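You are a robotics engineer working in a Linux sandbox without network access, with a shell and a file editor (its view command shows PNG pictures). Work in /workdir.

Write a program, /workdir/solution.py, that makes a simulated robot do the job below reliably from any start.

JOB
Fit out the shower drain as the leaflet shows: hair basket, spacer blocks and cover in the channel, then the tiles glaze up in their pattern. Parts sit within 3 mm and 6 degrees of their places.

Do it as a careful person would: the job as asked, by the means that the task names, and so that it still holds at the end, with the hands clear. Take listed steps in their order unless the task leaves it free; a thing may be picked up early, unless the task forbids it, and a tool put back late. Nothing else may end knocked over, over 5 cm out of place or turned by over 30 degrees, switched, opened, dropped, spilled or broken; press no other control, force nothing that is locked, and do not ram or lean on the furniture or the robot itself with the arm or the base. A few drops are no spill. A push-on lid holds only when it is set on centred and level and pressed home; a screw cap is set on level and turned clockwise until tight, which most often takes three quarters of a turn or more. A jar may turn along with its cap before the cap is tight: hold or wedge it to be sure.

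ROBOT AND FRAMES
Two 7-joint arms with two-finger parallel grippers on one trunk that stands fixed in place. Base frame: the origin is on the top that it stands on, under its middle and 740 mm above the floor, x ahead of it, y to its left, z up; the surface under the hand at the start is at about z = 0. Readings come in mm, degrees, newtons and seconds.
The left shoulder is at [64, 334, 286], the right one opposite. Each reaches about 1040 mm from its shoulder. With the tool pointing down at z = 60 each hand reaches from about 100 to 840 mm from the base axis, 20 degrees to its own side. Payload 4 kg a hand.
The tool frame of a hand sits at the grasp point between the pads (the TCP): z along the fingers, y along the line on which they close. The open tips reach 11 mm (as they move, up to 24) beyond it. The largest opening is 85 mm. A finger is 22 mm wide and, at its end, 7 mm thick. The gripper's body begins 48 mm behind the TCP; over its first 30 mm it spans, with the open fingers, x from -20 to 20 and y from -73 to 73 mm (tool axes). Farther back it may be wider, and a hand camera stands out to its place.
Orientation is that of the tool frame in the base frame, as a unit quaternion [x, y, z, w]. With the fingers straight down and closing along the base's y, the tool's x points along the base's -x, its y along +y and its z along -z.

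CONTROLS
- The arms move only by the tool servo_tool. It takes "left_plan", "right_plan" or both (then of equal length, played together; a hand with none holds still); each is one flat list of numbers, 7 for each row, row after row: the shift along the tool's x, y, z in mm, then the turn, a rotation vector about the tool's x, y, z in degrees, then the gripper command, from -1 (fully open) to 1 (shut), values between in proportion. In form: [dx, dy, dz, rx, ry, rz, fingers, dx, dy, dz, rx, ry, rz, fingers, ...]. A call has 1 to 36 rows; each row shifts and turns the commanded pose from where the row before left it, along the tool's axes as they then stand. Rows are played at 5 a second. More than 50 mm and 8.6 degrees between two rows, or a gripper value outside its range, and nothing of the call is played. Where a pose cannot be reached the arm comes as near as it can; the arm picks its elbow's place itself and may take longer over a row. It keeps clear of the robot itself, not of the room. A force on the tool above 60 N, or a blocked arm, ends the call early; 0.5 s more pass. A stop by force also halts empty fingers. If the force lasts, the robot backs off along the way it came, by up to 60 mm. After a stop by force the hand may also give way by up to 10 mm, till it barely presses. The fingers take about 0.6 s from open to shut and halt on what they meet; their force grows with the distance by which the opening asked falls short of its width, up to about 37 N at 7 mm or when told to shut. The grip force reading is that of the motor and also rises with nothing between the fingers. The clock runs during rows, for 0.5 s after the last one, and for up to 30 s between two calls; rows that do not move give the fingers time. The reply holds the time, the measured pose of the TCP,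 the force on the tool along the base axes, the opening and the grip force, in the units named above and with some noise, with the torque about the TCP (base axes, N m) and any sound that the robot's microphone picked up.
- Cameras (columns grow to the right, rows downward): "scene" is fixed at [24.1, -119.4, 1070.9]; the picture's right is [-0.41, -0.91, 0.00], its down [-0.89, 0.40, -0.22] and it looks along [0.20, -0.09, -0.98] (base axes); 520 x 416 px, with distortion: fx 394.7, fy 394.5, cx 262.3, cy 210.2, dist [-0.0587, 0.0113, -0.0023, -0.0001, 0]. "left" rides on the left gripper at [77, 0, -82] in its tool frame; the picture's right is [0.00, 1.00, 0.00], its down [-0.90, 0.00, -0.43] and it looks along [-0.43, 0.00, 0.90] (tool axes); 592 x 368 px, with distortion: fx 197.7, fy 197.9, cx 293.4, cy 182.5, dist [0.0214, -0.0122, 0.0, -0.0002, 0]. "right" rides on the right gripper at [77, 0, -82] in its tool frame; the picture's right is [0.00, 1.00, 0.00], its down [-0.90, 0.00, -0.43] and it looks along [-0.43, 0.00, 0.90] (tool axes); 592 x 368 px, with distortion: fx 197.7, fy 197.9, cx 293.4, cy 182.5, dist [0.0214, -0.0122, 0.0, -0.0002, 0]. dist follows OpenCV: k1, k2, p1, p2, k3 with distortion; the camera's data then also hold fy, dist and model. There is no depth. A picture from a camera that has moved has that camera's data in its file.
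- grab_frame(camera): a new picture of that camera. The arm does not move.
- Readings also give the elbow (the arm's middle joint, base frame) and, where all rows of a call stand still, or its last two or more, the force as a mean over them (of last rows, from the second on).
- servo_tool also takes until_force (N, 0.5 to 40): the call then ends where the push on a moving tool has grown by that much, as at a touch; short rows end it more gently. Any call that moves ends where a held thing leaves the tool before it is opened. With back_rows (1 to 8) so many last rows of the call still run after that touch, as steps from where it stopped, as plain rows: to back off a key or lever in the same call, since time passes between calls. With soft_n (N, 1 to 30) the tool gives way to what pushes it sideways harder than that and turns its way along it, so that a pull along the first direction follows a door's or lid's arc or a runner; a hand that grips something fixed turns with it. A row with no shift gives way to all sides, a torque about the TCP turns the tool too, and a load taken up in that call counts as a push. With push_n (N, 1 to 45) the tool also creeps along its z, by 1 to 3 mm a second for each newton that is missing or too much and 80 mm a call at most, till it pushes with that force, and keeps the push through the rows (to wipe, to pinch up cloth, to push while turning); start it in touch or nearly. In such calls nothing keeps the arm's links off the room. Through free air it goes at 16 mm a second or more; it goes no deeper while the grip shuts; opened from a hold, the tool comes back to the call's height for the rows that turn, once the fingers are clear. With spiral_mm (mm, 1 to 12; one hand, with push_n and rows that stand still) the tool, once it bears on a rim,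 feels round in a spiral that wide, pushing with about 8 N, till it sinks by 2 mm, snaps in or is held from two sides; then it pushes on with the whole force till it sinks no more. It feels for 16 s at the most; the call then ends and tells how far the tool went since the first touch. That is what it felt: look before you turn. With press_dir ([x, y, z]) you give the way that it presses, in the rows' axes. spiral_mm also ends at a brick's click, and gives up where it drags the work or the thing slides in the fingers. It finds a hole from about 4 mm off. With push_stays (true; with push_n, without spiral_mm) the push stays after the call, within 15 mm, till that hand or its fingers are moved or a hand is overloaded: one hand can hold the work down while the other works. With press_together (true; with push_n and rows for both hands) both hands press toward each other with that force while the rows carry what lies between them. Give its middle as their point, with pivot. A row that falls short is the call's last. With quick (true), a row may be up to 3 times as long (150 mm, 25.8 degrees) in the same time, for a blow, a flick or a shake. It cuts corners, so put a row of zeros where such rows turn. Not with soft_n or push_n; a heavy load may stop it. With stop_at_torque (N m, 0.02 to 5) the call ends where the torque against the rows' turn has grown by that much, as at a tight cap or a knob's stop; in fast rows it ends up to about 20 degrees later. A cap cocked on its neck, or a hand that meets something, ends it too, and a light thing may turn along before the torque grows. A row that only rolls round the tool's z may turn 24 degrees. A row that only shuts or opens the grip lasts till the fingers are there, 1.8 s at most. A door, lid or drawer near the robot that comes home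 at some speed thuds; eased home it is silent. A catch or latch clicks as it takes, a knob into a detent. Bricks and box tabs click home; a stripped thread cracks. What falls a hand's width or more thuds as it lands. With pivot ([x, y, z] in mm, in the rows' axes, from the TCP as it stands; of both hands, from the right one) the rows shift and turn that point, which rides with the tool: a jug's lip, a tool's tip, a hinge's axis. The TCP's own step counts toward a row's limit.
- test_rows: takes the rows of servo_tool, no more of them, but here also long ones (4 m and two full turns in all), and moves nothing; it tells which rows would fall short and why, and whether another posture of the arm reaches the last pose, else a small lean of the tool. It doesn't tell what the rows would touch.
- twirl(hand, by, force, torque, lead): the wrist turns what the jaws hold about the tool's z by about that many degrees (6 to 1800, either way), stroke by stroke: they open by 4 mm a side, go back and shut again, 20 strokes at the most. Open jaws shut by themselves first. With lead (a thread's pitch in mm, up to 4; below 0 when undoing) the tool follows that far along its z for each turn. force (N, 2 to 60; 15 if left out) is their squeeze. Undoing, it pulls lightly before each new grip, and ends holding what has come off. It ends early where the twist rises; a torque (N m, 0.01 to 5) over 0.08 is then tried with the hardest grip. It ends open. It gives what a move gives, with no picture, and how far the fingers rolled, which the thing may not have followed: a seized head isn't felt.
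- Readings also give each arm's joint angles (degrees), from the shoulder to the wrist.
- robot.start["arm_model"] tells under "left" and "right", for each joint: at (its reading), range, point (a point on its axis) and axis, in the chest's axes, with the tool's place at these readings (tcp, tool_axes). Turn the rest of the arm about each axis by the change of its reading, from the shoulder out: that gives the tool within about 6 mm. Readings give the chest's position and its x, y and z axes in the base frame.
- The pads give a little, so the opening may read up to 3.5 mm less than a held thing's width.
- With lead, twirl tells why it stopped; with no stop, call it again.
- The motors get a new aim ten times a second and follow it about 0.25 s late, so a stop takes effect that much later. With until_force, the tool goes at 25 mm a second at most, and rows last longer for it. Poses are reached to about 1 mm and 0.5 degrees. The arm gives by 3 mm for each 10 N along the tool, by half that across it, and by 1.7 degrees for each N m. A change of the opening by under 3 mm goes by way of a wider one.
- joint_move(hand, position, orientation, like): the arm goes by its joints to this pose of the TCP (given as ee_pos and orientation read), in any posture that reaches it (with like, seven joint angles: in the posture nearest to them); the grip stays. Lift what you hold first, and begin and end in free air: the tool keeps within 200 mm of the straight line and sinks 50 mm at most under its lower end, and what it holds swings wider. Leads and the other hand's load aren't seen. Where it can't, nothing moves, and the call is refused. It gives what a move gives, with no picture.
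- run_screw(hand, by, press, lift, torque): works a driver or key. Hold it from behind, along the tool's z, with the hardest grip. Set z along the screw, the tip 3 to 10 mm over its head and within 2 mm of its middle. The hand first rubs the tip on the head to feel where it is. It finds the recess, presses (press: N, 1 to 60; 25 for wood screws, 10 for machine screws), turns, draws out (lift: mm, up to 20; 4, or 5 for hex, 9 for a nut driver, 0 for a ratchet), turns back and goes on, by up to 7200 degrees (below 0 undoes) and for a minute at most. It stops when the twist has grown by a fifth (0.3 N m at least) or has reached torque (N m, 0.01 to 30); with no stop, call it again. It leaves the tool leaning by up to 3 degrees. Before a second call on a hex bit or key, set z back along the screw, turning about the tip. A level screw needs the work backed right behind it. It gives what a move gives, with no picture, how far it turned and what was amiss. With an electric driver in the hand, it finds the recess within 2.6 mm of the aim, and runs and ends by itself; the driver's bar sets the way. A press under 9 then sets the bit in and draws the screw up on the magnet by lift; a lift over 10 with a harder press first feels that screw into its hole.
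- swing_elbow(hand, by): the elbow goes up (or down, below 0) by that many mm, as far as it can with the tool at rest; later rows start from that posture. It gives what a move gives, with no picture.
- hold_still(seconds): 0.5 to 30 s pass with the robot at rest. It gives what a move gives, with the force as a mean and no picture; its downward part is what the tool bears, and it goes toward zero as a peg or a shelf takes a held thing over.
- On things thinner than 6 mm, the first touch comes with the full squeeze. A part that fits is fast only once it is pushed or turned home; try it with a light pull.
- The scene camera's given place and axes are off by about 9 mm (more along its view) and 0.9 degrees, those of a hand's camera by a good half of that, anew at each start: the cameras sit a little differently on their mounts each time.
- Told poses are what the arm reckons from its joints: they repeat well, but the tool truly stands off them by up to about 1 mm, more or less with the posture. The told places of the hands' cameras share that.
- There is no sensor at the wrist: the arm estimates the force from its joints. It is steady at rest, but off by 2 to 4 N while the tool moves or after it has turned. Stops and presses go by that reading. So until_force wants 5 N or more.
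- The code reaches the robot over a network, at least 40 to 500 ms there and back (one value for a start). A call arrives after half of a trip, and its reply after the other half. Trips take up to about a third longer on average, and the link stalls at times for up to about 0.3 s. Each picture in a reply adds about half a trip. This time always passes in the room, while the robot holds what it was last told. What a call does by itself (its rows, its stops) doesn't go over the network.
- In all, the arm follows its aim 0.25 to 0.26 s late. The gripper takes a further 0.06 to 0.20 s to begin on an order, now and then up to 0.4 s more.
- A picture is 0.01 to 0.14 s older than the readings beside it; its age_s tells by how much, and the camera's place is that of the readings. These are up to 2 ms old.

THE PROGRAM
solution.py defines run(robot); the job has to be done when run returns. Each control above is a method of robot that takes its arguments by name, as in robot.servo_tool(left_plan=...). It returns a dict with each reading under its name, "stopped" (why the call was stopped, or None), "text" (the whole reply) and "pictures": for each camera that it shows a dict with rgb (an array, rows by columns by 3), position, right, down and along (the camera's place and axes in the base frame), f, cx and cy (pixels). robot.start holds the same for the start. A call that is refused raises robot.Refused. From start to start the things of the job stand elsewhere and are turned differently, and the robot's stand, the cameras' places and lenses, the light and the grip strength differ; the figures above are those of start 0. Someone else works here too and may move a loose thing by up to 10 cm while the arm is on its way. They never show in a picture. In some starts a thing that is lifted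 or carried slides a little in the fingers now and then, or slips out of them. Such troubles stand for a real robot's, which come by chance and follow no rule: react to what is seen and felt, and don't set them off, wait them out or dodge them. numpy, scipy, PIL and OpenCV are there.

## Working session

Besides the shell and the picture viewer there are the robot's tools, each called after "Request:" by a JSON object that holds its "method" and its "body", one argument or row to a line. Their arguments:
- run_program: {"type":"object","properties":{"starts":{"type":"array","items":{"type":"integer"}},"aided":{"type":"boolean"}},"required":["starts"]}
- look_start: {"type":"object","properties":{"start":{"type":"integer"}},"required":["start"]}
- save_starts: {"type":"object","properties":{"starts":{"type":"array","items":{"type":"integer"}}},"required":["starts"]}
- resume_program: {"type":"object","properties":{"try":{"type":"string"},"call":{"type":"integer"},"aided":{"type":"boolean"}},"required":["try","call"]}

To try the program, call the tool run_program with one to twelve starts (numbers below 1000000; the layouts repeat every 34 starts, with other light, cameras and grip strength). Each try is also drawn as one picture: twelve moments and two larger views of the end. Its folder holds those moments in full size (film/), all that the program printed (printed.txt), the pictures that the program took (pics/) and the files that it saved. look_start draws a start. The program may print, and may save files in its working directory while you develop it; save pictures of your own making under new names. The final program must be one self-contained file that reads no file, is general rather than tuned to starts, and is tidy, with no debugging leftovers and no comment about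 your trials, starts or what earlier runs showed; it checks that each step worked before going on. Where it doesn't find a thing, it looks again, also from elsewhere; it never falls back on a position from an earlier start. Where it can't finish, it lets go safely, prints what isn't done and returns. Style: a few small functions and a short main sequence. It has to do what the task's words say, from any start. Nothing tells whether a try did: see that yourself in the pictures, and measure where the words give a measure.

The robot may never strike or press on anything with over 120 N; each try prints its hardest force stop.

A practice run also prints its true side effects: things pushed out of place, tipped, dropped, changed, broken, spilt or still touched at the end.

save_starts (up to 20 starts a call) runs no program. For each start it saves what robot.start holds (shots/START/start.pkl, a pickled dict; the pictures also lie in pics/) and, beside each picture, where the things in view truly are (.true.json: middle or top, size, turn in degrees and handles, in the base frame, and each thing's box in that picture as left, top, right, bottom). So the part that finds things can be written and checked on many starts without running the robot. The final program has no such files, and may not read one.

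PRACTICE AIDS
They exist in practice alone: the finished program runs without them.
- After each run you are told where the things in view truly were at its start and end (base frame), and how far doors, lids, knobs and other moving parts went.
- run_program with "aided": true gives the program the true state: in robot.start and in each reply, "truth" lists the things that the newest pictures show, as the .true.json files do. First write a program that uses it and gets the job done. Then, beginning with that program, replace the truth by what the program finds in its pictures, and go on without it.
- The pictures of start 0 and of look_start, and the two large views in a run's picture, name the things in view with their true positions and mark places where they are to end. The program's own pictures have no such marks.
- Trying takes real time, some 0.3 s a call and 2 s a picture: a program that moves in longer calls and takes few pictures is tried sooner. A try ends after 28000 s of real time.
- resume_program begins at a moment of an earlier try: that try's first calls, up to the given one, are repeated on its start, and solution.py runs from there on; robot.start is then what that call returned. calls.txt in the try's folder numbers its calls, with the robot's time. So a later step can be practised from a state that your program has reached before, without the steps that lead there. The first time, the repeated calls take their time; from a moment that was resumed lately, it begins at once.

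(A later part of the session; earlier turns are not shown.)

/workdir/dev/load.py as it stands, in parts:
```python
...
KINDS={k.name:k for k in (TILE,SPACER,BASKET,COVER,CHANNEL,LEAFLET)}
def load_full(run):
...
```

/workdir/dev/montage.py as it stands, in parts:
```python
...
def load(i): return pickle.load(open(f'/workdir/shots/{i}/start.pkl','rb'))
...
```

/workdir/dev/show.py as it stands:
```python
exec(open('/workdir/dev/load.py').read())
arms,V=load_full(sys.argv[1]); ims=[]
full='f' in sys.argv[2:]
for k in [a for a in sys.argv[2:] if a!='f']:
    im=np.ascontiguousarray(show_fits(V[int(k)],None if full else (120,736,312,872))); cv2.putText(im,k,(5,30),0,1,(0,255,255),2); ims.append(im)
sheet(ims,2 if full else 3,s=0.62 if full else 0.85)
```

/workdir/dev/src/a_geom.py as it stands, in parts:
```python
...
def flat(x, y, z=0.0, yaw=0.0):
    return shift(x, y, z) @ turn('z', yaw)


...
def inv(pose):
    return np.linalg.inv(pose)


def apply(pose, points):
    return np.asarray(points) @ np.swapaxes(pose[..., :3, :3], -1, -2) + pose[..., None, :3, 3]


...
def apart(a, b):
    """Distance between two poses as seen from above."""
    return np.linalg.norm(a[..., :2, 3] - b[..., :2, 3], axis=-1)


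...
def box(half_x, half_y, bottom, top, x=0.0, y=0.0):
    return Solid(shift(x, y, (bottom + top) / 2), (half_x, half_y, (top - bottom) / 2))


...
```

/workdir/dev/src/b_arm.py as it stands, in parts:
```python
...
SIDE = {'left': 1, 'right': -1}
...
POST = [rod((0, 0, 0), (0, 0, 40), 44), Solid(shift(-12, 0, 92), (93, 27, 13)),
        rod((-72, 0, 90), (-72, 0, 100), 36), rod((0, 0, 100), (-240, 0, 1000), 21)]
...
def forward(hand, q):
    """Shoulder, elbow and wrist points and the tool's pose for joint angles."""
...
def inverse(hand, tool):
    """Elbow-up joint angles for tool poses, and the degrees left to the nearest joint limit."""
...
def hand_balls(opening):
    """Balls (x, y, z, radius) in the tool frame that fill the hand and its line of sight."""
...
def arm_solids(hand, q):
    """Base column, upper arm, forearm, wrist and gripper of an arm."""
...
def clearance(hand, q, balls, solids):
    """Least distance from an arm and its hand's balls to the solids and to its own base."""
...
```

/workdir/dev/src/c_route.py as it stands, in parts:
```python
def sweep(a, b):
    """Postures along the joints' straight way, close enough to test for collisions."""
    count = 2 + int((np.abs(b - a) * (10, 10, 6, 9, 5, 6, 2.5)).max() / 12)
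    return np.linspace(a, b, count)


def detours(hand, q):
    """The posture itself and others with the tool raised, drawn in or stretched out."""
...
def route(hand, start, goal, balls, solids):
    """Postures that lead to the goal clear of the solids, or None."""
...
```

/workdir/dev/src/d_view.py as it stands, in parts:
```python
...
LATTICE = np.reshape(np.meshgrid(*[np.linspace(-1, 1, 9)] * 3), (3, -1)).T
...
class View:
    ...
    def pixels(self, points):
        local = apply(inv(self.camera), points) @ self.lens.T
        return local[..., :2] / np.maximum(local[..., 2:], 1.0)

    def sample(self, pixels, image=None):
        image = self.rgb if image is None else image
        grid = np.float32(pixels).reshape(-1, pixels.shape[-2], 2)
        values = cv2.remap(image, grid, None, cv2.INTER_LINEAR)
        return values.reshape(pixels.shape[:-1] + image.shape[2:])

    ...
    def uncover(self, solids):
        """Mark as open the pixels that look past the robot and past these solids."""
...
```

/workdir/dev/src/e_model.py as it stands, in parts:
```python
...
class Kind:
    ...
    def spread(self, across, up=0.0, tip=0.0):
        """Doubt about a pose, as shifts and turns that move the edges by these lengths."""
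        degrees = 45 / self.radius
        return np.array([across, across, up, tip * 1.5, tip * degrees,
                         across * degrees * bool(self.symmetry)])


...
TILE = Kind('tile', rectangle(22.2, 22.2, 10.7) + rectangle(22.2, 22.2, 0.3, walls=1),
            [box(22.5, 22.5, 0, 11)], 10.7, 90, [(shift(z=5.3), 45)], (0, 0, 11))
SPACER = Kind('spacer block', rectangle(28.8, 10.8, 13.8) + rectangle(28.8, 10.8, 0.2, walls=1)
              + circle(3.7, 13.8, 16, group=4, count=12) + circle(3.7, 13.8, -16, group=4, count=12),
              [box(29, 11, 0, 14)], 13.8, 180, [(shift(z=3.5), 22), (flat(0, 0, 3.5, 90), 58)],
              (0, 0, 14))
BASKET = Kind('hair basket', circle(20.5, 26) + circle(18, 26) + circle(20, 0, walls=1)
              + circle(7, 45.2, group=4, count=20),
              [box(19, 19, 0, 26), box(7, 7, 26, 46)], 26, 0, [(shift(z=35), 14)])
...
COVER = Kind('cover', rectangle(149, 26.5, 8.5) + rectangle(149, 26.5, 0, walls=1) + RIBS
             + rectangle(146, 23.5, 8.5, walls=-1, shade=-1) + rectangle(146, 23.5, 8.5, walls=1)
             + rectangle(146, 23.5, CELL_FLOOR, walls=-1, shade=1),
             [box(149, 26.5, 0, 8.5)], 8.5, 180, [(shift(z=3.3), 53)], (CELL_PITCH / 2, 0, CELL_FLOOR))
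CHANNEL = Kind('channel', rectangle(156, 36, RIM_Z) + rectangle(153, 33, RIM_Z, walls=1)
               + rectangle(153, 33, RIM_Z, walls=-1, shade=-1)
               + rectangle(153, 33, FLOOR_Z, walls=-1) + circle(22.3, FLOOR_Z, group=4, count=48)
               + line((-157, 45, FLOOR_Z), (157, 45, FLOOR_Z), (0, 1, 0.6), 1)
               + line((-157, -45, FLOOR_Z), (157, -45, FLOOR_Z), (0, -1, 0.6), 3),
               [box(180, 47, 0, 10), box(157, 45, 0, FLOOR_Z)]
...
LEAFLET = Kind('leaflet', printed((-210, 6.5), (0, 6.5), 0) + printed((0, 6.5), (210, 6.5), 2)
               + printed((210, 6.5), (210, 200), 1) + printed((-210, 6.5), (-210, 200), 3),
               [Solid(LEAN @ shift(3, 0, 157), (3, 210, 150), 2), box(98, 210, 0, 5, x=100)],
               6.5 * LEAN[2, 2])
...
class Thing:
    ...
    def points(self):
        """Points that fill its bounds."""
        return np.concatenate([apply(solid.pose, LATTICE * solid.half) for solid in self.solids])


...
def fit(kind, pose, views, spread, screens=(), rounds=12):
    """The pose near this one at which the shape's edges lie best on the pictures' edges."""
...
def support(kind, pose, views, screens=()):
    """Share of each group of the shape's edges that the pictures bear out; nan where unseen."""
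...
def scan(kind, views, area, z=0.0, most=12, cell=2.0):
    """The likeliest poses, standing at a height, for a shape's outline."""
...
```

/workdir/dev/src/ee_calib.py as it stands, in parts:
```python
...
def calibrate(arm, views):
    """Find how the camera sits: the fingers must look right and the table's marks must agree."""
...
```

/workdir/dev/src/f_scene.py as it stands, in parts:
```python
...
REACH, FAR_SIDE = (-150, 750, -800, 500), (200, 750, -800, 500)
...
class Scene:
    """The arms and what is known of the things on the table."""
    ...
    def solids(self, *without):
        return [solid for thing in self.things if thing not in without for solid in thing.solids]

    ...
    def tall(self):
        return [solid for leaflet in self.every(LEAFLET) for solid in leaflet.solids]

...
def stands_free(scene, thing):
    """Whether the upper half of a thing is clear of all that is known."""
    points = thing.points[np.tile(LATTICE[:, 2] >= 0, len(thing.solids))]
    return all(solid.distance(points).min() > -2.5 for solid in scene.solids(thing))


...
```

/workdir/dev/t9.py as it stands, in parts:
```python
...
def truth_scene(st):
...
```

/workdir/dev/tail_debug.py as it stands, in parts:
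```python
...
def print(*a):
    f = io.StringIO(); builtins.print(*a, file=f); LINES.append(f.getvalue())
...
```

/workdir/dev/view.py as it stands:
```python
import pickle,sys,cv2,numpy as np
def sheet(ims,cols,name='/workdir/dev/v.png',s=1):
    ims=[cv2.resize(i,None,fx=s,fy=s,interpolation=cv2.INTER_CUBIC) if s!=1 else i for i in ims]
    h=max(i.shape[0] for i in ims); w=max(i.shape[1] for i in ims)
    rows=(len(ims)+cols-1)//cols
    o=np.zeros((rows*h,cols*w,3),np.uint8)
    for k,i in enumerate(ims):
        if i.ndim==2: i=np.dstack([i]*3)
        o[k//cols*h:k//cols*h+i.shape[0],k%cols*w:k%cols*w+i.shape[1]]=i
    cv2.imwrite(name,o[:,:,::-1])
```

```bash
cd /workdir && awk '$1>=176 && $1<=280' runs/011_start8/dbg.txt | cut -c1-170; python3 dev/show.py 011_start8 18 19 24 25 26 27
```

```text
 178.0  v14,15,16 l channel True (294.8 -383.9 0.0 | -90.1) d [ 0.33 -0.79 -0.14] [0.83 0.77 0.54 0.71 0.79]
 178.0 PLAN hair basket (58.4 -104.3 0.0 | -0.1) -> (294.8 -383.9 12.0 | 119.9) left tilt -10 lean 10 cost 2.0 14 True doubt 0
 180.8     l ok  [ 294.9 -384.2  147.2] miss [-0.24  0.07 -0.24] op 24.9 F [ 2.5 -0.2  4.1]  
 191.6  v17 l hair basket True (59.1 -103.6 0.0 | 90.0) d [ 0.73 -0.71  0.  ] [0.86 0.73 0.78 0.91 0.92]
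 195.6     l ok  [  58.5 -102.2   82.2] miss [-0.64 -0.88 -0.09] op 24.3 F [-0.3 -1.2  1.4]  G
 195.6  v18 l hair basket True (58.9 -103.3 0.0 | 90.0) d [0.24 0.14 0.  ] [0.8  0.79 0.7  0.85 0.65]
 197.1     l ok  [  58.9 -101.1   69.6] miss [-0.68 -0.37 -0.04] op 24.9 F [-1.8  0.1 -0.7]  G
 198.5     l ok  [  58.7 -101.7   60.4] miss [-0.9  -0.48 -0.18] op 24.9 F [0.5 0.9 0.1]  G
 200.3     l ok  [  58.7 -101.8   60.3] miss [-0.9  -0.58 -0.28] op 13.7 F [ 1.1  1.1 -0.4]  
 201.9     l ok  [  58.2 -102.1  129.7] miss [-0.5  -0.3   0.06] op 13.7 F [ 1.8 -0.6 -1.1]  
 201.9  v19 held hair basket (58.3 -103.3 69.4 | 90.1)  [ 0.3  0.  -0. ] b 0.56
 201.9 TROUBLE the way to the place of the hair basket is blocked
 201.9 DOWN hair basket foot 57.4 base moved [-0.62  0.12 -0.05]
 203.1     l ok  [  56.7 -102.5  130.6] miss [-1.5 -0.4 -0.1] op 13.7 F [ 1.5 -0.4 -1.6]  
 210.2     l NO  [  58.9 -101.2   60.3] miss [0.  0.5 2. ] op 13.7 F [ 0.  -0.8 -0.9] stopped in row 26 (left hand): the force on the tool changed by as much as was asked
 211.0     l ok  [  58.9 -101.3   60.3] miss [ 0.  -0.1  0. ] op 13.7 F [ 0.1 -0.7 -1.3]  
 212.4     l ok  [  58.9 -101.3   60.2] miss [ 0.  -0.1 -0.1] op 22.4 F [ 0.2 -0.5 -1.9]  
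 214.0     l ok  [  59.2 -101.6   85.7] miss [ 0.3 -0.3  0.5] op 22.4 F [ 0.2 -0.5 -0.7]  
 215.2     l ok  [  59.7 -101.9  129.9] miss [ 0.5  -0.3   0.39] op 22.4 F [ 0.   0.4 -1.3]  
 218.4     l ok  [  59.7 -102.   129.5] miss [ 0.5  -0.4  -0.01] op 85.1 F [-0.3  0.8 -0.8]  
 223.2     l ok  [ 58.8 -72.6 170.1] miss [-0.27  0.22  0.1 ] op 85.1 F [-0.1 -1.1 -0.8]  
 231.3     l ok  [  89.5 -103.1  169.8] miss [ 0.43 -0.28 -0.2 ] op 85.1 F [-1.8 -0.7 -3.1]  
 241.4 FOUND hair basket (59.3 -103.6 0.0 | -0.1) [0. 0. 1.]
 241.4 PLAN hair basket (59.3 -103.6 0.0 | -0.1) -> (294.9 -383.3 12.0 | 119.8) left tilt -10 lean 10 cost 2.5 14 True doubt 1
 244.6     l ok  [  28.9 -102.8  169.6] miss [-0.17  0.02 -0.4 ] op 24.3 F [ 0.8 -1.1 -0.8]  
 249.4  v23 l hair basket True (59.0 -103.2 0.0 | 119.9) d [0.49 0.12 0.  ] [0.91 0.81 0.81 0.91 0.92]
 253.5     l ok  [  58.  -101.4   82.2] miss [ 0.34  0.2  -0.69] op 24.3 F [-0.3  0.4 -0.4]  G
 253.5  v24 l hair basket True (58.7 -103.0 0.0 | 119.9) d [0.3  0.09 0.  ] [0.8  0.69 0.74 0.77 0.81]
 254.9     l ok  [  58.4 -101.9   69.8] miss [ 0.86 -0.19 -0.44] op 24.3 F [0.1 0.6 0.2]  G
 256.3     l ok  [  57.5 -101.4   60.4] miss [ 0.48 -0.08 -0.58] op 24.3 F [-0.3  0.  -0.2]  G
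 257.9     l ok  [  57.5 -101.4   60.3] miss [ 0.48 -0.08 -0.68] op 13.7 F [-0.3 -0.1 -0.3]  
 259.5     l ok  [  57.3 -101.1  129.3] miss [-0.2   0.3  -0.33] op 13.7 F [ 0.  -0.1 -0.4]  
 264.3  v25 held hair basket (295.5 -384.7 101.2 | 119.9) SLID [-1.07  1.92  1.9 ] b 0.61
 267.0     l ok  [ 294.1 -381.6  117.1] miss [-0.09  0.47 -0.04] op 13.7 F [-1.3 -0.7  0.4]  G
 267.0  v26 held hair basket (294.6 -382.6 59.1 | 120.0) SLID [-1.2   2.36  1.7 ] b 0.65
 268.6     l ok  [ 294.6 -382.2  110.8] miss [ 0.56 -0.32  0.75] op 13.7 F [-1.9 -1.   0.4]  
 269.6     l ok  [ 293.7 -381.3  106.3] miss [ 0.3  -0.21 -0.46] op 13.7 F [-1.3 -0.3  0.9]  
 270.4     l ok  [ 293.3 -381.5  106.3] miss [-0.34 -0.29  0.33] op 13.7 F [-1.7 -0.2  0.1]  
 277.2     l NO  [ 294.1 -381.7   72.7] miss [-0.19 -0.58  5.02] op 13.7 F [0.9 0.2 0. ] stopped in row 30 (left hand): the force on the tool changed by as much as was as
 278.4     l ok  [ 294.1 -381.    82.4] miss [ 0.   0.7 -0.3] op 13.7 F [ 0.9 -0.5 -0.3]  
 278.4  v27 held hair basket (291.4 -376.9 23.2 | 120.0) SLID [  5.33   1.   -10.41] b 0.38
```

View /workdir/dev/v.png

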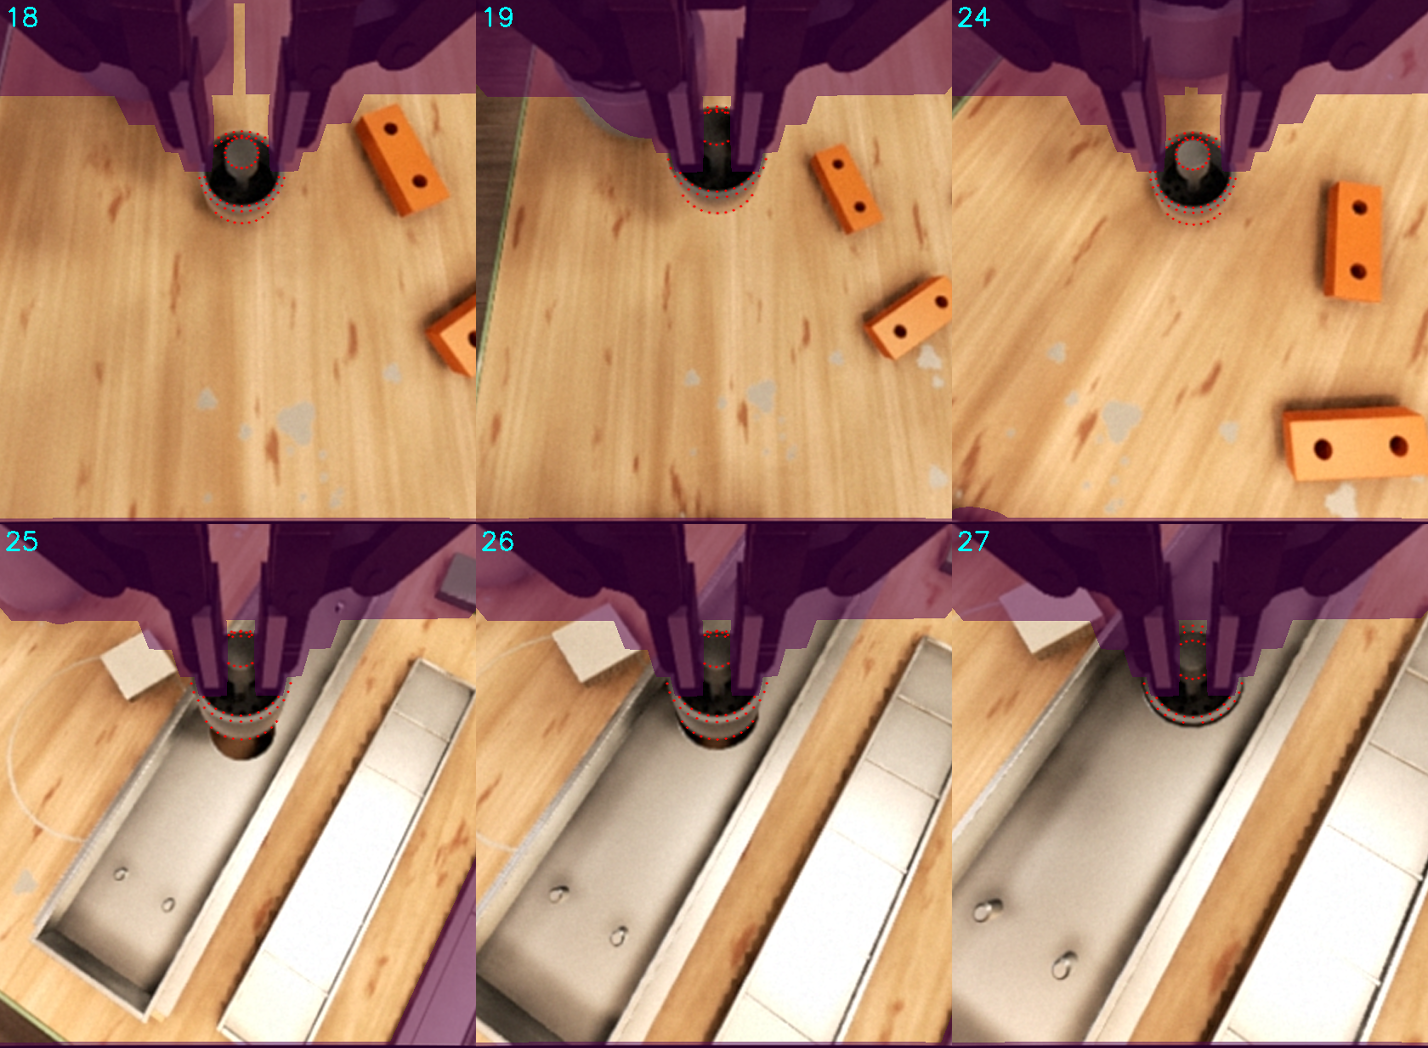

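```bash
cd /workdir && grep -v '^ *[0-9.]*     [lr] ' runs/011_start17/dbg.txt | awk '$1>=631 && $1<=800' | cut -c1-150; grep -v '^ *[0-9.]*     [lr] ' runs/011_start19/dbg.txt | awk '$1>=850 && $1<=1070' | cut -c1-150;  awk '$1>=1190 && $1<=1245' runs/011_start19/dbg.txt | cut -c1-190; grep -n "6[0-9] N\|above" runs/011_start19/calls.txt | head -5
```

```text
 631.0 DOWN white tile foot -0.1 base moved [ 0.49  0.5  -0.25]
 635.2  v68 l white tile True (294.1 -308.0 64.0 | 89.4) d [ 1.01  0.91 -0.11] [0.93 0.93 0.93 0.86  nan]
 636.4 SEAT white tile False [2.44 0.37 0.  ] yaw -0.1 tip 0.0
 636.4 PLAN white tile (294.1 -308.0 64.0 | 89.4) -> (294.5 -310.4 64.0 | 89.5) left tilt 0 lean 0 cost 2.0 45 True doubt 0
 640.1  v69 l white tile True (294.2 -308.3 64.0 | 89.3) d [-0.28 -0.09 -0.11] [0.89 0.89 0.93 0.86  nan]
 641.7  v70 l white tile True (294.5 -308.5 64.0 | 89.2) d [-0.21 -0.33 -0.07] [0.93 0.89 0.93 0.86  nan]
 648.7  v71 held white tile (294.6 -310.8 100.1 | 89.5)  [ 0.01 -0.    0.  ] b 0.77
 650.6  v72 held white tile (294.7 -311.6 79.9 | 89.5)  [-0.01  0.    0.  ] b 0.82
 657.5  v73 held white tile (293.6 -311.6 84.3 | 89.5)  [0.02 0.   0.  ] b 0.82
 664.5  v74 held white tile (294.3 -309.8 77.3 | 89.6)  [ 0.02 -0.    0.  ] b 0.81
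 671.3  v75 held white tile (294.2 -312.9 76.6 | 89.4)  [ 0.06  0.   -0.  ] b 0.82
 677.6  v76 held white tile (292.4 -311.3 78.5 | 89.3)  [ 0.06  0.   -0.  ] b 0.81
 684.6 TROUBLE the white tile does not go down into its place
 684.6 DOWN white tile foot 14.1 base moved [-0.65  0.61 -0.23]
 721.3 FOUND white tile (294.8 -308.8 64.0 | 89.8) [0. 0. 1.]
 721.3 SEAT white tile False [ 2.75 -0.46  0.  ] yaw 0.3 tip 0.0
 721.3 PLAN white tile (294.8 -308.8 64.0 | 89.8) -> (294.3 -311.6 64.0 | 89.5) left tilt 0 lean 0 cost 2.7 45 True doubt 1
 731.8  v80 l white tile True (295.2 -309.2 64.0 | 89.4) d [-0.34 -0.43 -0.46] [0.93 0.93 0.89 0.86  nan]
 733.4  v81 l white tile True (295.2 -308.9 64.0 | 89.5) d [ 0.3  -0.01  0.16] [0.93 0.93 0.93 0.93  nan]
 740.6  v82 held white tile (294.1 -310.9 100.2 | 89.5)  [-0.14  0.    0.  ] b 0.77
 742.5  v83 held white tile (295.0 -310.3 80.7 | 90.0)  [-0.14  0.    0.  ] b 0.79
 748.7 DOWN white tile foot 0.2 base moved [ 1.27  0.48 -0.22]
 752.9  v84 l white tile True (294.7 -309.2 64.0 | 89.5) d [ 0.41  0.02 -0.04] [0.89 0.93 0.93 0.89  nan]
 754.2 SEAT white tile True [ 0.43 -0.27  0.  ] yaw -0.1 tip 0.0
 754.2 PLAN white tile (460.8 -247.4 0.0 | 1.2) -> (293.3 -456.7 64.0 | -90.4) right tilt -10 lean 10 cost 2.3 45 True doubt 0
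 764.5  v85 r white tile True (460.5 -247.5 0.0 | -178.9) d [ 0.3   0.09 -0.12] [0.93 0.89 0.92 0.89  nan]
 768.8  v86 r white tile True (460.3 -247.5 0.0 | -178.8) d [0.13 0.06 0.17] [0.93 0.93 0.8  0.93  nan]
 785.7  v87 held white tile (293.1 -457.5 99.9 | -90.8)  [-0.2 -0.  -0. ] b 0.80
 787.6  v88 held white tile (292.4 -456.4 80.6 | -90.8)  [-0.17  0.    0.  ] b 0.81
 793.8 DOWN white tile foot 0.4 base moved [ 0.61  0.92 -0.26]
 798.2  v89 r white tile True (291.8 -456.7 64.0 | -90.9) d [-0.71 -0.53 -0.15] [0.75 0.86 0.89 0.86  nan]
 799.4 SEAT white tile True [0.36 0.69 0.  ] yaw -0.1 tip 0.0
 799.4 PLAN blue tile (429.7 -84.5 0.0 | -30.9) -> (295.2 -261.1 64.0 | 89.2) left tilt 0 lean 0 cost 1.3 45 True doubt 0
 853.4 TROUBLE the blue tile does not go down into its place
 853.4 DOWN blue tile foot 18.3 base moved [-0.54  1.36  0.1 ]
 892.1 FOUND blue tile (292.9 -243.5 71.2 | -2.0) [-0.02 -0.17  0.99]
 892.1 PLAN blue tile (292.9 -243.5 71.2 | -2.0) -> (293.5 -507.2 64.0 | 89.8) right tilt 0 lean 0 cost 2.6 45 True doubt 2
 900.8  v99 r blue tile True (296.0 -251.7 72.5 | -90.7) d [8.19 3.39 1.11] [0.82 0.93 0.72 0.86  nan]
 902.3  v100 r blue tile True (296.0 -251.6 72.5 | -90.8) d [-0.1  -0.03 -0.12] [0.82 0.93 0.56 0.86  nan]
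 907.8 TROUBLE the blue tile is not in the fingers
 942.4 FOUND blue tile (298.2 -498.6 64.0 | 90.2) [0. 0. 1.]
 942.4 SEAT blue tile False [ 8.6  -4.74  0.  ] yaw 0.4 tip 0.0
 942.4 PLAN blue tile (298.2 -498.6 64.0 | 90.2) -> (293.5 -507.2 64.0 | -90.2) right tilt 0 lean 0 cost 4.4 45 True doubt 3
 958.1  v104 r blue tile False (298.2 -498.6 64.0 | 90.2) d [0. 0. 0.] [0.82 0.25 0.14 0.82  nan]
 958.1 TROUBLE the blue tile is not where it was
 985.2 FOUND blue tile (293.4 -264.7 67.8 | -0.1) [-0.    0.04  1.  ]
 985.2 PLAN blue tile (293.4 -264.7 67.8 | -0.1) -> (293.5 -507.2 64.0 | 89.8) right tilt 0 lean 0 cost 3.6 45 True doubt 4
1001.1  v108 r blue tile True (293.9 -262.3 67.9 | 90.3) d [ 2.45 -0.58  0.36] [0.82 0.71 0.89 0.89  nan]
1002.4  v109 r blue tile True (294.0 -262.4 67.9 | 90.0) d [-0.12 -0.02 -0.31] [0.86 0.57 0.93 0.89  nan]
1008.8 TROUBLE the blue tile is not in the fingers
1067.4 FOUND blue tile (308.7 41.5 -0.3 | 26.3) [-0.02 -0.    1.  ]
1067.4 PLAN blue tile (308.7 41.5 -0.3 | 26.3) -> (293.5 -507.2 64.0 | 89.8) right tilt -10 lean 10 cost 2.3 45 True doubt 5
1193.4     r ok  [306.6  39.8  49.9] miss [ 0.11  0.83 -1.05] op 55.2 F [0.6 1.8 1.3]  G
1193.4  v127 r blue tile False (307.5 39.5 0.0 | -154.8) d [0. 0. 0.] [0.18 0.21 0.1  0.14  nan]
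1193.4 TROUBLE the blue tile is not where it was
1195.2     r ok  [307.3  40.  125.9] miss [0.7  0.2  0.08] op 55.2 F [ 0.4  0.8 -2.1]  
1197.5     r ok  [307.3  40.2 125.2] miss [ 0.7   0.4  -0.62] op 85.1 F [-0.1  0.9 -2.2]  
1202.7     r ok  [292.5  13.8 170.3] miss [-0.03  0.32  0.3 ] op 85.1 F [-0.6 -0.1 -1.1]  
1210.2     r ok  [281.3  54.2 170.1] miss [-0.25 -0.26  0.1 ] op 85.1 F [ 0.   1.  -1.7]  
1220.4 FOUND blue tile (292.2 -239.7 72.4 | -2.4) [-0.02 -0.18  0.98]
1220.4 PLAN blue tile (292.2 -239.7 72.4 | -2.4) -> (293.2 -507.9 64.0 | 89.8) right tilt 10 lean 10 cost 2.8 45 True doubt 7
1225.9     r ok  [333.7  24.3 169.7] miss [ 0.19 -0.16 -0.3 ] op 55.2 F [-1.9  0.4  4. ]  
1230.7  v131 r blue tile True (294.8 -245.1 73.3 | -91.8) d [5.33 2.75 0.37] [0.82 0.93 0.68 0.79  nan]
1232.0     r ok  [ 295.1 -238.8  122.9] miss [-0.46 -0.44 -0.35] op 55.2 F [-0.1 -0.1  1.3]  G
1232.0  v132 r blue tile True (294.7 -244.4 73.2 | -91.9) d [-0.72 -0.06 -0.09] [0.82 0.93 0.8  0.86  nan]
1233.4     r ok  [ 295.9 -237.5  110.3] miss [-0.08  0.11 -0.09] op 55.2 F [ 0.  -0.8  0.5]  G
1234.8     r ok  [ 295.6 -237.6  101. ] miss [ 0.    0.56 -0.14] op 55.2 F [0.3 0.6 0.4]  G
1236.3     r ok  [ 295.6 -237.6  101. ] miss [ 0.    0.56 -0.14] op 35.3 F [ 0.3  0.4 -0.1]  
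1237.7     r ok  [ 295.6 -237.6  100.9] miss [ 0.    0.56 -0.24] op 55.2 F [ 0.7  0.5 -0.1]  
1237.7 TROUBLE the blue tile is not in the fingers
1238.7     r ok  [ 295.1 -237.9  124.7] miss [-0.5  -0.3  -0.19] op 55.2 F [ 0.6  0.6 -3.6]  
```

```bash
cd /workdir && python3 dev/show.py 011_start16 1 3 5 6 f
```

```text
(no output)
```

View /workdir/dev/v.png

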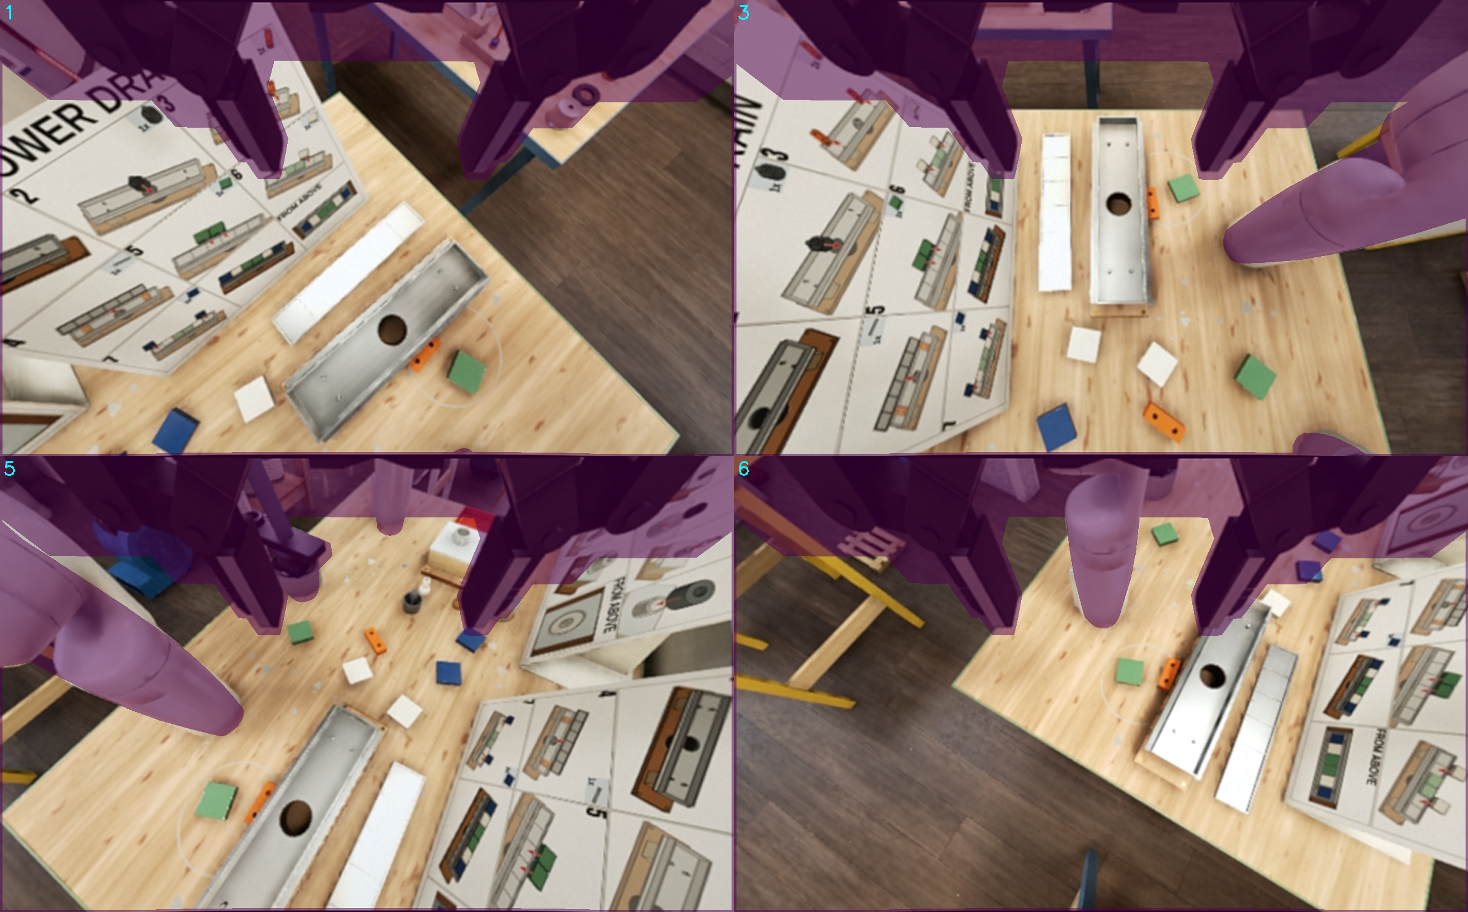

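```bash
cd /workdir && grep -n "NO " runs/011_start19/dbg.txt | grep -v "as much as" | cut -c1-220 | head -30; cat > dev/t29.py <<'EOF'
exec(open('/workdir/dev/load.py').read())
arms,V=load_full('011_start16'); V=V[:11]
sc=Scene.__new__(Scene); sc.things=[Thing(KINDS[k],p,c) for k,c,p in pickle.load(open('/workdir/runs/011_start16/full.pkl','rb'))[-1]['things']]
for v in V: v.uncover(sc.tall())
S=scan(SPACER,V,REACH,0,60); print([(k,p[:2,3]) for k,p in enumerate(S) if apart(p,flat(235,-399))<25])
p=fit(SPACER,flat(235,-399,0,-85),V,SPACER.spread(2),sc.solids()); print(p[:2,3],support(SPACER,p,V,sc.solids()),stands_free(sc,Thing(SPACER,p)))
for v in V: print(support(SPACER,p,[v],sc.solids()))
for v in V: v.uncover(sc.solids())
S=scan(SPACER,V,REACH,0,60); print([(k,p[:2,3]) for k,p in enumerate(S) if apart(p,flat(235,-399))<25])
EOF
python3 dev/t29.py
```

```text
303: 732.2     r NO  [ 295.5 -495.6   96.5] miss [ 0.15 -0.99  3.14] op 44.8 F [-1.2 -5.5  8.2]  
304: 733.5     r NO  [ 295.8 -495.3   93.7] miss [ 1.26 -1.06  3.02] op 44.8 F [-0.7 -7.1 17.2]  
305: 734.7     r NO  [ 296.  -495.    91.9] miss [ 1.46 -0.76  3.22] op 44.8 F [-0.3 -7.3 26.6]  
316: 746.7     r NO  [ 293.1 -495.8   92.7] miss [-0.17 -0.32  3.53] op 44.8 F [-0.4 -3.3 12. ]  
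317: 747.9     r NO  [ 293.2 -495.7   92.5] miss [-0.04 -0.16  4.51] op 44.8 F [-1.6 -5.7 25.1]  
323: 754.1     r NO  [ 296.  -502.6   92.9] miss [ 0.89 -0.31  4.  ] op 44.8 F [-1.3  2.4 10.9]  
423:1006.9     r NO  [ 294.9 -263.1   98.2] miss [0.88 0.07 3.  ] op 35.3 F [-1.  -1.2  7.3]  
426:1009.8     r NO  [ 294.1 -263.3  123. ] miss [-0.9  -0.2  -3.11] op 55.2 F [-0.8 -1.1 -1.9]  
451:1107.4     r NO  [ 293.3 -493.7   92.7] miss [ 0.23 -2.62  8.33] op 44.8 F [ -1.4 -12.   26.4]  
452:1109.3     r NO  [ 294.2 -493.    93. ] miss [ 0.93 -2.3  11.23] op 44.8 F [-0.2  0.3  4.8] stopped in row 6 (right hand): the force on the tool passed its limit at 64 N (the reading 
453:1111.2     r NO  [ 294.1 -493.2   92.3] miss [ 0.83 -2.5  12.53] op 44.8 F [-0.5 -6.5 50.7]  
459:1117.5     r NO  [ 292.7 -501.    92.5] miss [-1.48  0.87  6.38] op 44.8 F [ 2.4  6.1 35.1]  
469:1128.2     r NO  [ 294.8 -500.4   92.9] miss [-0.63 -0.79  3.09] op 44.8 F [-2.  -0.7  9.3]  
470:1129.4     r NO  [ 294.9 -500.2   92.5] miss [ 0.37 -0.11  4.86] op 44.8 F [-2.3 -1.7 25. ]  
471:1130.8     r NO  [ 294.9 -500.4   92.2] miss [ 0.37 -0.31  6.56] op 44.8 F [ 0.4 -1.1 50.6]  
[(1, array([ 234., -398.]))]
[ 235.03 -398.76] [0.35 0.94 0.37 0.83 0.8 ] True
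[0.53 0.94 0.62 0.82 0.9 ]
[0.5   nan 0.4  0.85 0.9 ]
[0.52 0.94 0.5  0.82 0.77]
[0.31  nan 0.4  0.88 0.83]
[0.25 0.82 0.54 0.68 0.53]
[0.45  nan 0.3  0.91 0.73]
[0.5  0.91 0.25 0.76 0.8 ]
[nan nan nan nan nan]
[nan nan nan nan nan]
[nan nan nan nan nan]
[nan nan nan nan nan]
[(0, array([ 234., -398.]))]
```

```bash
cd /workdir && cat > dev/t30.py <<'EOF'
exec(open('/workdir/dev/load.py').read())
from t9 import truth_scene
import t9
out=[]
for run in sys.argv[2:]:
    st=int(run.split('start')[1]); arms,V=load_full(run); V=V[:11]
    for h in SIDE: calibrate(arms[h],[v for v in V if v.arm.hand==h])
    T=[Thing(KINDS[t.kind.name],t.pose,t.colour) for t in truth_scene(st).things]
    sc=Scene.__new__(Scene); sc.things=[t for t in T if t.kind in (LEAFLET,CHANNEL)]
    for v in V: v.uncover(sc.tall())
    for kind in (COVER,BASKET,SPACER,TILE):
        screens=sc.solids()
        for rank,pose in enumerate(scan(kind,V,REACH,0,20)):
            pose=fit(kind,pose,V,kind.spread(2),screens); s=support(kind,pose,V,screens)
            true=any(t.kind is kind and apart(t.pose,pose)<4 for t in T)
            sc.things,keep=T,sc.things; free=stands_free(sc,Thing(kind,pose)); sc.things=keep
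            pts=apply(pose,LATTICE[::4]*(8,8,0)+(0,0,kind.level)); cols=[]
            for v in V:
                px=v.pixels(pts); k=v.sample(px,v.open)>0
                if k.mean()>.5: cols.append(np.median(v.sample(px)[k],0))
            out.append((run,kind.name,rank,true,free,pose[:2,3],s,min(cols,key=sum,default=None)))
        sc.things+=[t for t in T if t.kind is kind]
pickle.dump(out,open(sys.argv[1],'wb'))
EOF
(python3 dev/t30.py /tmp/a.pkl 008_start6 008_start19 009_start8 011_start16 011_start31 > /tmp/a.txt 2>&1 &  python3 dev/t30.py /tmp/b.pkl 011_start17 011_start32 011_start8 011_start19 > /tmp/b.txt 2>&1; wait); cat /tmp/a.txt /tmp/b.txt
cat > dev/t31.py <<'EOF'
import pickle,numpy as np
np.set_printoptions(precision=2,suppress=True,linewidth=200)
D=pickle.load(open('/tmp/a.pkl','rb'))+pickle.load(open('/tmp/b.pkl','rb'))
def b(s):
    s=s[~np.isnan(s)]; return (2*s.min()+s.mean())/3 if len(s)>=3 else 0
for kind in ('cover','hair basket','spacer block','tile'):
    print(kind)
    t=sorted([d for d in D if d[1]==kind and d[3]],key=lambda d:b(d[6]))
    for d in t[:3]: print('  true ',d[0],d[2],'%.2f'%b(d[6]),d[5].round(),d[6],d[7])
    print('  worst rank',max(d[2] for d in t))
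    f=sorted([d for d in D if d[1]==kind and not d[3] and d[4]],key=lambda d:-b(d[6]))
    for d in f[:5]: print('  false',d[0],d[2],'%.2f'%b(d[6]),d[5].round(),d[6],d[7])
EOF
python3 dev/t31.py
```

```text
cover
  true  011_start17 0 0.58 [ 383. -369.] [0.66 0.55 0.6  0.75  nan] [205. 171. 147.]
  true  008_start6 0 0.58 [ 379. -268.] [0.68 0.79 0.7  0.53  nan] [198. 183. 161.]
  true  009_start8 0 0.60 [ 405. -400.] [0.63 0.8  0.62 0.57  nan] [247. 232. 214.]
  worst rank 0
  false 011_start16 14 0.21 [203. 452.] [0.19 0.55 0.28 0.17  nan] [213. 192. 150.]
  false 011_start31 15 0.18 [203. 450.] [0.24 0.55 0.14 0.13  nan] [224. 185. 134.]
  false 008_start6 10 0.17 [ 623. -359.] [0.61 0.33  nan 0.09  nan] None
  false 008_start19 18 0.17 [676. -70.] [0.14 0.63 0.11 0.28  nan] [208. 154.  98.]
  false 009_start8 18 0.16 [204. 451.] [0.18 0.56 0.22 0.11  nan] [241. 197. 141.]
hair basket
  true  009_start8 0 0.67 [  58. -105.] [0.84 0.83 0.77 0.93 0.61] [38. 32. 29.]
  true  011_start8 0 0.71 [  58. -104.] [0.85 0.8  0.8  0.88 0.67] [42. 35. 29.]
  true  008_start19 0 0.71 [  94. -108.] [0.83 0.75 0.88 0.84 0.67] [40. 31. 24.]
  worst rank 0
  false 011_start17 19 0.38 [-90.  -5.] [0.75 0.35 0.4  0.33  nan] [114.   87.   70.5]
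  false 011_start31 1 0.32 [418. 145.] [0.6  0.43 0.49 0.26 0.42] [120. 106. 103.]
  false 011_start16 1 0.32 [419. 145.] [0.61 0.44 0.56 0.25 0.38] [121. 119. 109.]
  false 011_start19 1 0.29 [418. 144.] [0.61 0.4  0.59 0.21 0.41] [100. 104. 102.]
  false 008_start19 1 0.27 [419. 145.] [0.57 0.37 0.58 0.2  0.4 ] [106. 109. 108.]
spacer block
  true  011_start16 1 0.46 [ 235. -399.] [0.35 0.92 0.38 0.83 0.81] [197. 104.  38.]
  true  011_start16 0 0.66 [234. -63.] [0.72 0.87 0.59 0.86 0.95] [218. 116.  38.]
  true  008_start6 0 0.69 [275.  97.] [0.67 0.81 0.64 0.83 0.99] [244. 123.  37.]
  worst rank 1
  false 008_start6 19 0.41 [ 662. -282.] [0.4   nan 0.43 0.91 0.35] [94. 73. 58.]
  false 008_start6 16 0.36 [658. 146.] [ nan 0.93 0.25 0.87 0.27] [47. 41. 23.]
  false 009_start8 8 0.28 [ 668. -595.] [0.73  nan 0.16 0.94 0.22] [233. 195. 142.]
  false 011_start8 4 0.27 [ 666. -594.] [0.73  nan 0.15 0.94 0.15] [243. 204. 147.]
  false 008_start6 8 0.23 [659.  62.] [0.25 0.72  nan 0.69 0.12] [27. 23. 10.]
tile
  true  011_start32 5 0.66 [ 207. -434.] [0.72 0.81 0.8  0.63  nan] [ 88. 117.  75.]
  true  008_start6 5 0.69 [225. -61.] [0.67 0.78 0.79 0.68  nan] [ 96. 127.  74.]
  true  011_start8 5 0.70 [342. -86.] [0.75 0.73 0.68 0.81  nan] [129. 164. 101.]
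  worst rank 6
  false 011_start16 18 0.33 [430. 139.] [0.3  0.39 0.33 0.53  nan] [75. 77. 71.]
  false 011_start31 15 0.32 [430. 139.] [0.29 0.38 0.35 0.48  nan] [66. 56. 47.]
  false 011_start19 18 0.32 [430. 139.] [0.29 0.35 0.32 0.51  nan] [62. 64. 61.]
  false 011_start32 16 0.31 [431. 137.] [0.51 0.32 0.3  0.29  nan] [80. 70. 58.]
  false 011_start32 17 0.31 [250. 448.] [0.29 0.8  0.51 0.23  nan] [211. 151. 101.]
```

```bash
cd /workdir && cat > dev/t32.py <<'EOF'
exec(open('/workdir/dev/load.py').read())
log=pickle.load(open('/workdir/runs/011_start8/full.pkl','rb')); e=log[19]; q0=np.array(e['shared']['left_joint angles']); print(q0)
things=[Thing(KINDS[k],p,c) for k,c,p in e['things']]
tool=forward('left',q0)[3]; load=Thing(BASKET,flat(58.3,-103.3,69.4,90))
goal=flat(294.8,-383.9,100,119.9)@inv(load.pose)@tool; q1,room=inverse('left',goal); print(q1,room)
pts=apply(inv(tool),load.points[::2]); balls=np.r_[hand_balls(14),np.c_[pts,np.zeros(len(pts))]]
S=POST+[s for t in things if t.kind is LEAFLET for s in t.solids]+arm_solids('right',np.array(e['shared']['right_joint angles']))+[box(2000,2000,-100,80)]
for k,s in enumerate(S): print(k,clearance('left',sweep(q0,q1),balls,[s])[::6].round())
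print(route('left',q0,q1,balls,S))
for c,q in detours('left',q0): print(c,clearance('left',sweep(q0,q),balls,S).min().round(1),clearance('left',sweep(q,q1),balls,S).min().round(1),end=' | ')
EOF
python3 dev/t32.py
```

```text
[ 89.1  23.9  -1.4 114.7   1.4  31.3  -1.6]
[ 72.66  65.63   0.    23.28   2.31  81.25 -12.85] 8.278580788963538
0 [ 54.  97. 139. 179. 217. 253. 287. 318. 313. 307. 302. 295.]
1 [ 57.  98. 137. 168. 197. 226. 254. 280. 281. 275. 264. 253.]
2 [101. 139. 179. 214. 247. 279. 310. 305. 301. 296. 292. 284.]
3 [ 58.  91. 119. 132. 144. 153. 157. 155. 154. 155. 157. 159.]
4 [299. 340. 379. 369. 348. 327. 304. 281. 258. 236. 214. 193.]
5 [299. 340. 379. 370. 349. 328. 305. 282. 259. 237. 215. 194.]
6 [299. 340. 379. 416. 446. 448. 450. 451. 451. 449. 445. 438.]
7 [299. 340. 379. 416. 447. 449. 451. 453. 453. 452. 449. 444.]
8 [ 95.  54.  20.  -1.   2.  -3.  -1.  16.  41.  69.  96. 121.]
9 [99. 59. 26.  7.  2. -3.  9. 25. 37. 54. 73. 88.]
10 [296. 264. 236. 212. 194. 182. 175. 174. 176. 180. 186. 194.]
11 [299. 340. 324. 286. 252. 221. 194. 172. 156. 141. 133. 131.]
12 [299. 340. 359. 321. 287. 256. 229. 207. 191. 176. 168. 166.]
13 [-11.  -6.  -1.   3.   7.  10.  13.  16.  18.  19.  20.  20.]
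[array([ 72.66,  65.63,   0.  ,  23.28,   2.31,  81.25, -12.85])]
0.0 -10.6 -10.6 | 40.0 -10.6 -5.5 | 100.0 -10.6 -3.2 | 180.0 -10.6 -2.1 | 260.0 -10.6 -2.3 | 84.0 -12.7 -12.7 | 124.0 -10.6 4.4 | 184.0 -10.6 10.3 | 264.0 -10.6 11.6 | 344.0 -10.6 11.5 | 84.0 -10.6 -27.2 | 124.0 -10.6 -23.4 | 184.0 -10.6 -23.4 | 264.0 -10.6 -23.5 | 344.0 -10.6 -24.6 | 180.0 -12.6 -12.8 | 220.0 -10.6 4.5 | 280.0 -10.6 20.0 | 360.0 -10.6 20.0 | 440.0 -10.6 20.0 | 180.0 -53.8 -65.7 | 220.0 -56.3 -63.1 | 280.0 -56.5 -64.3 | 360.0 -56.2 -65.8 | 440.0 -55.9 -67.5 | 
```

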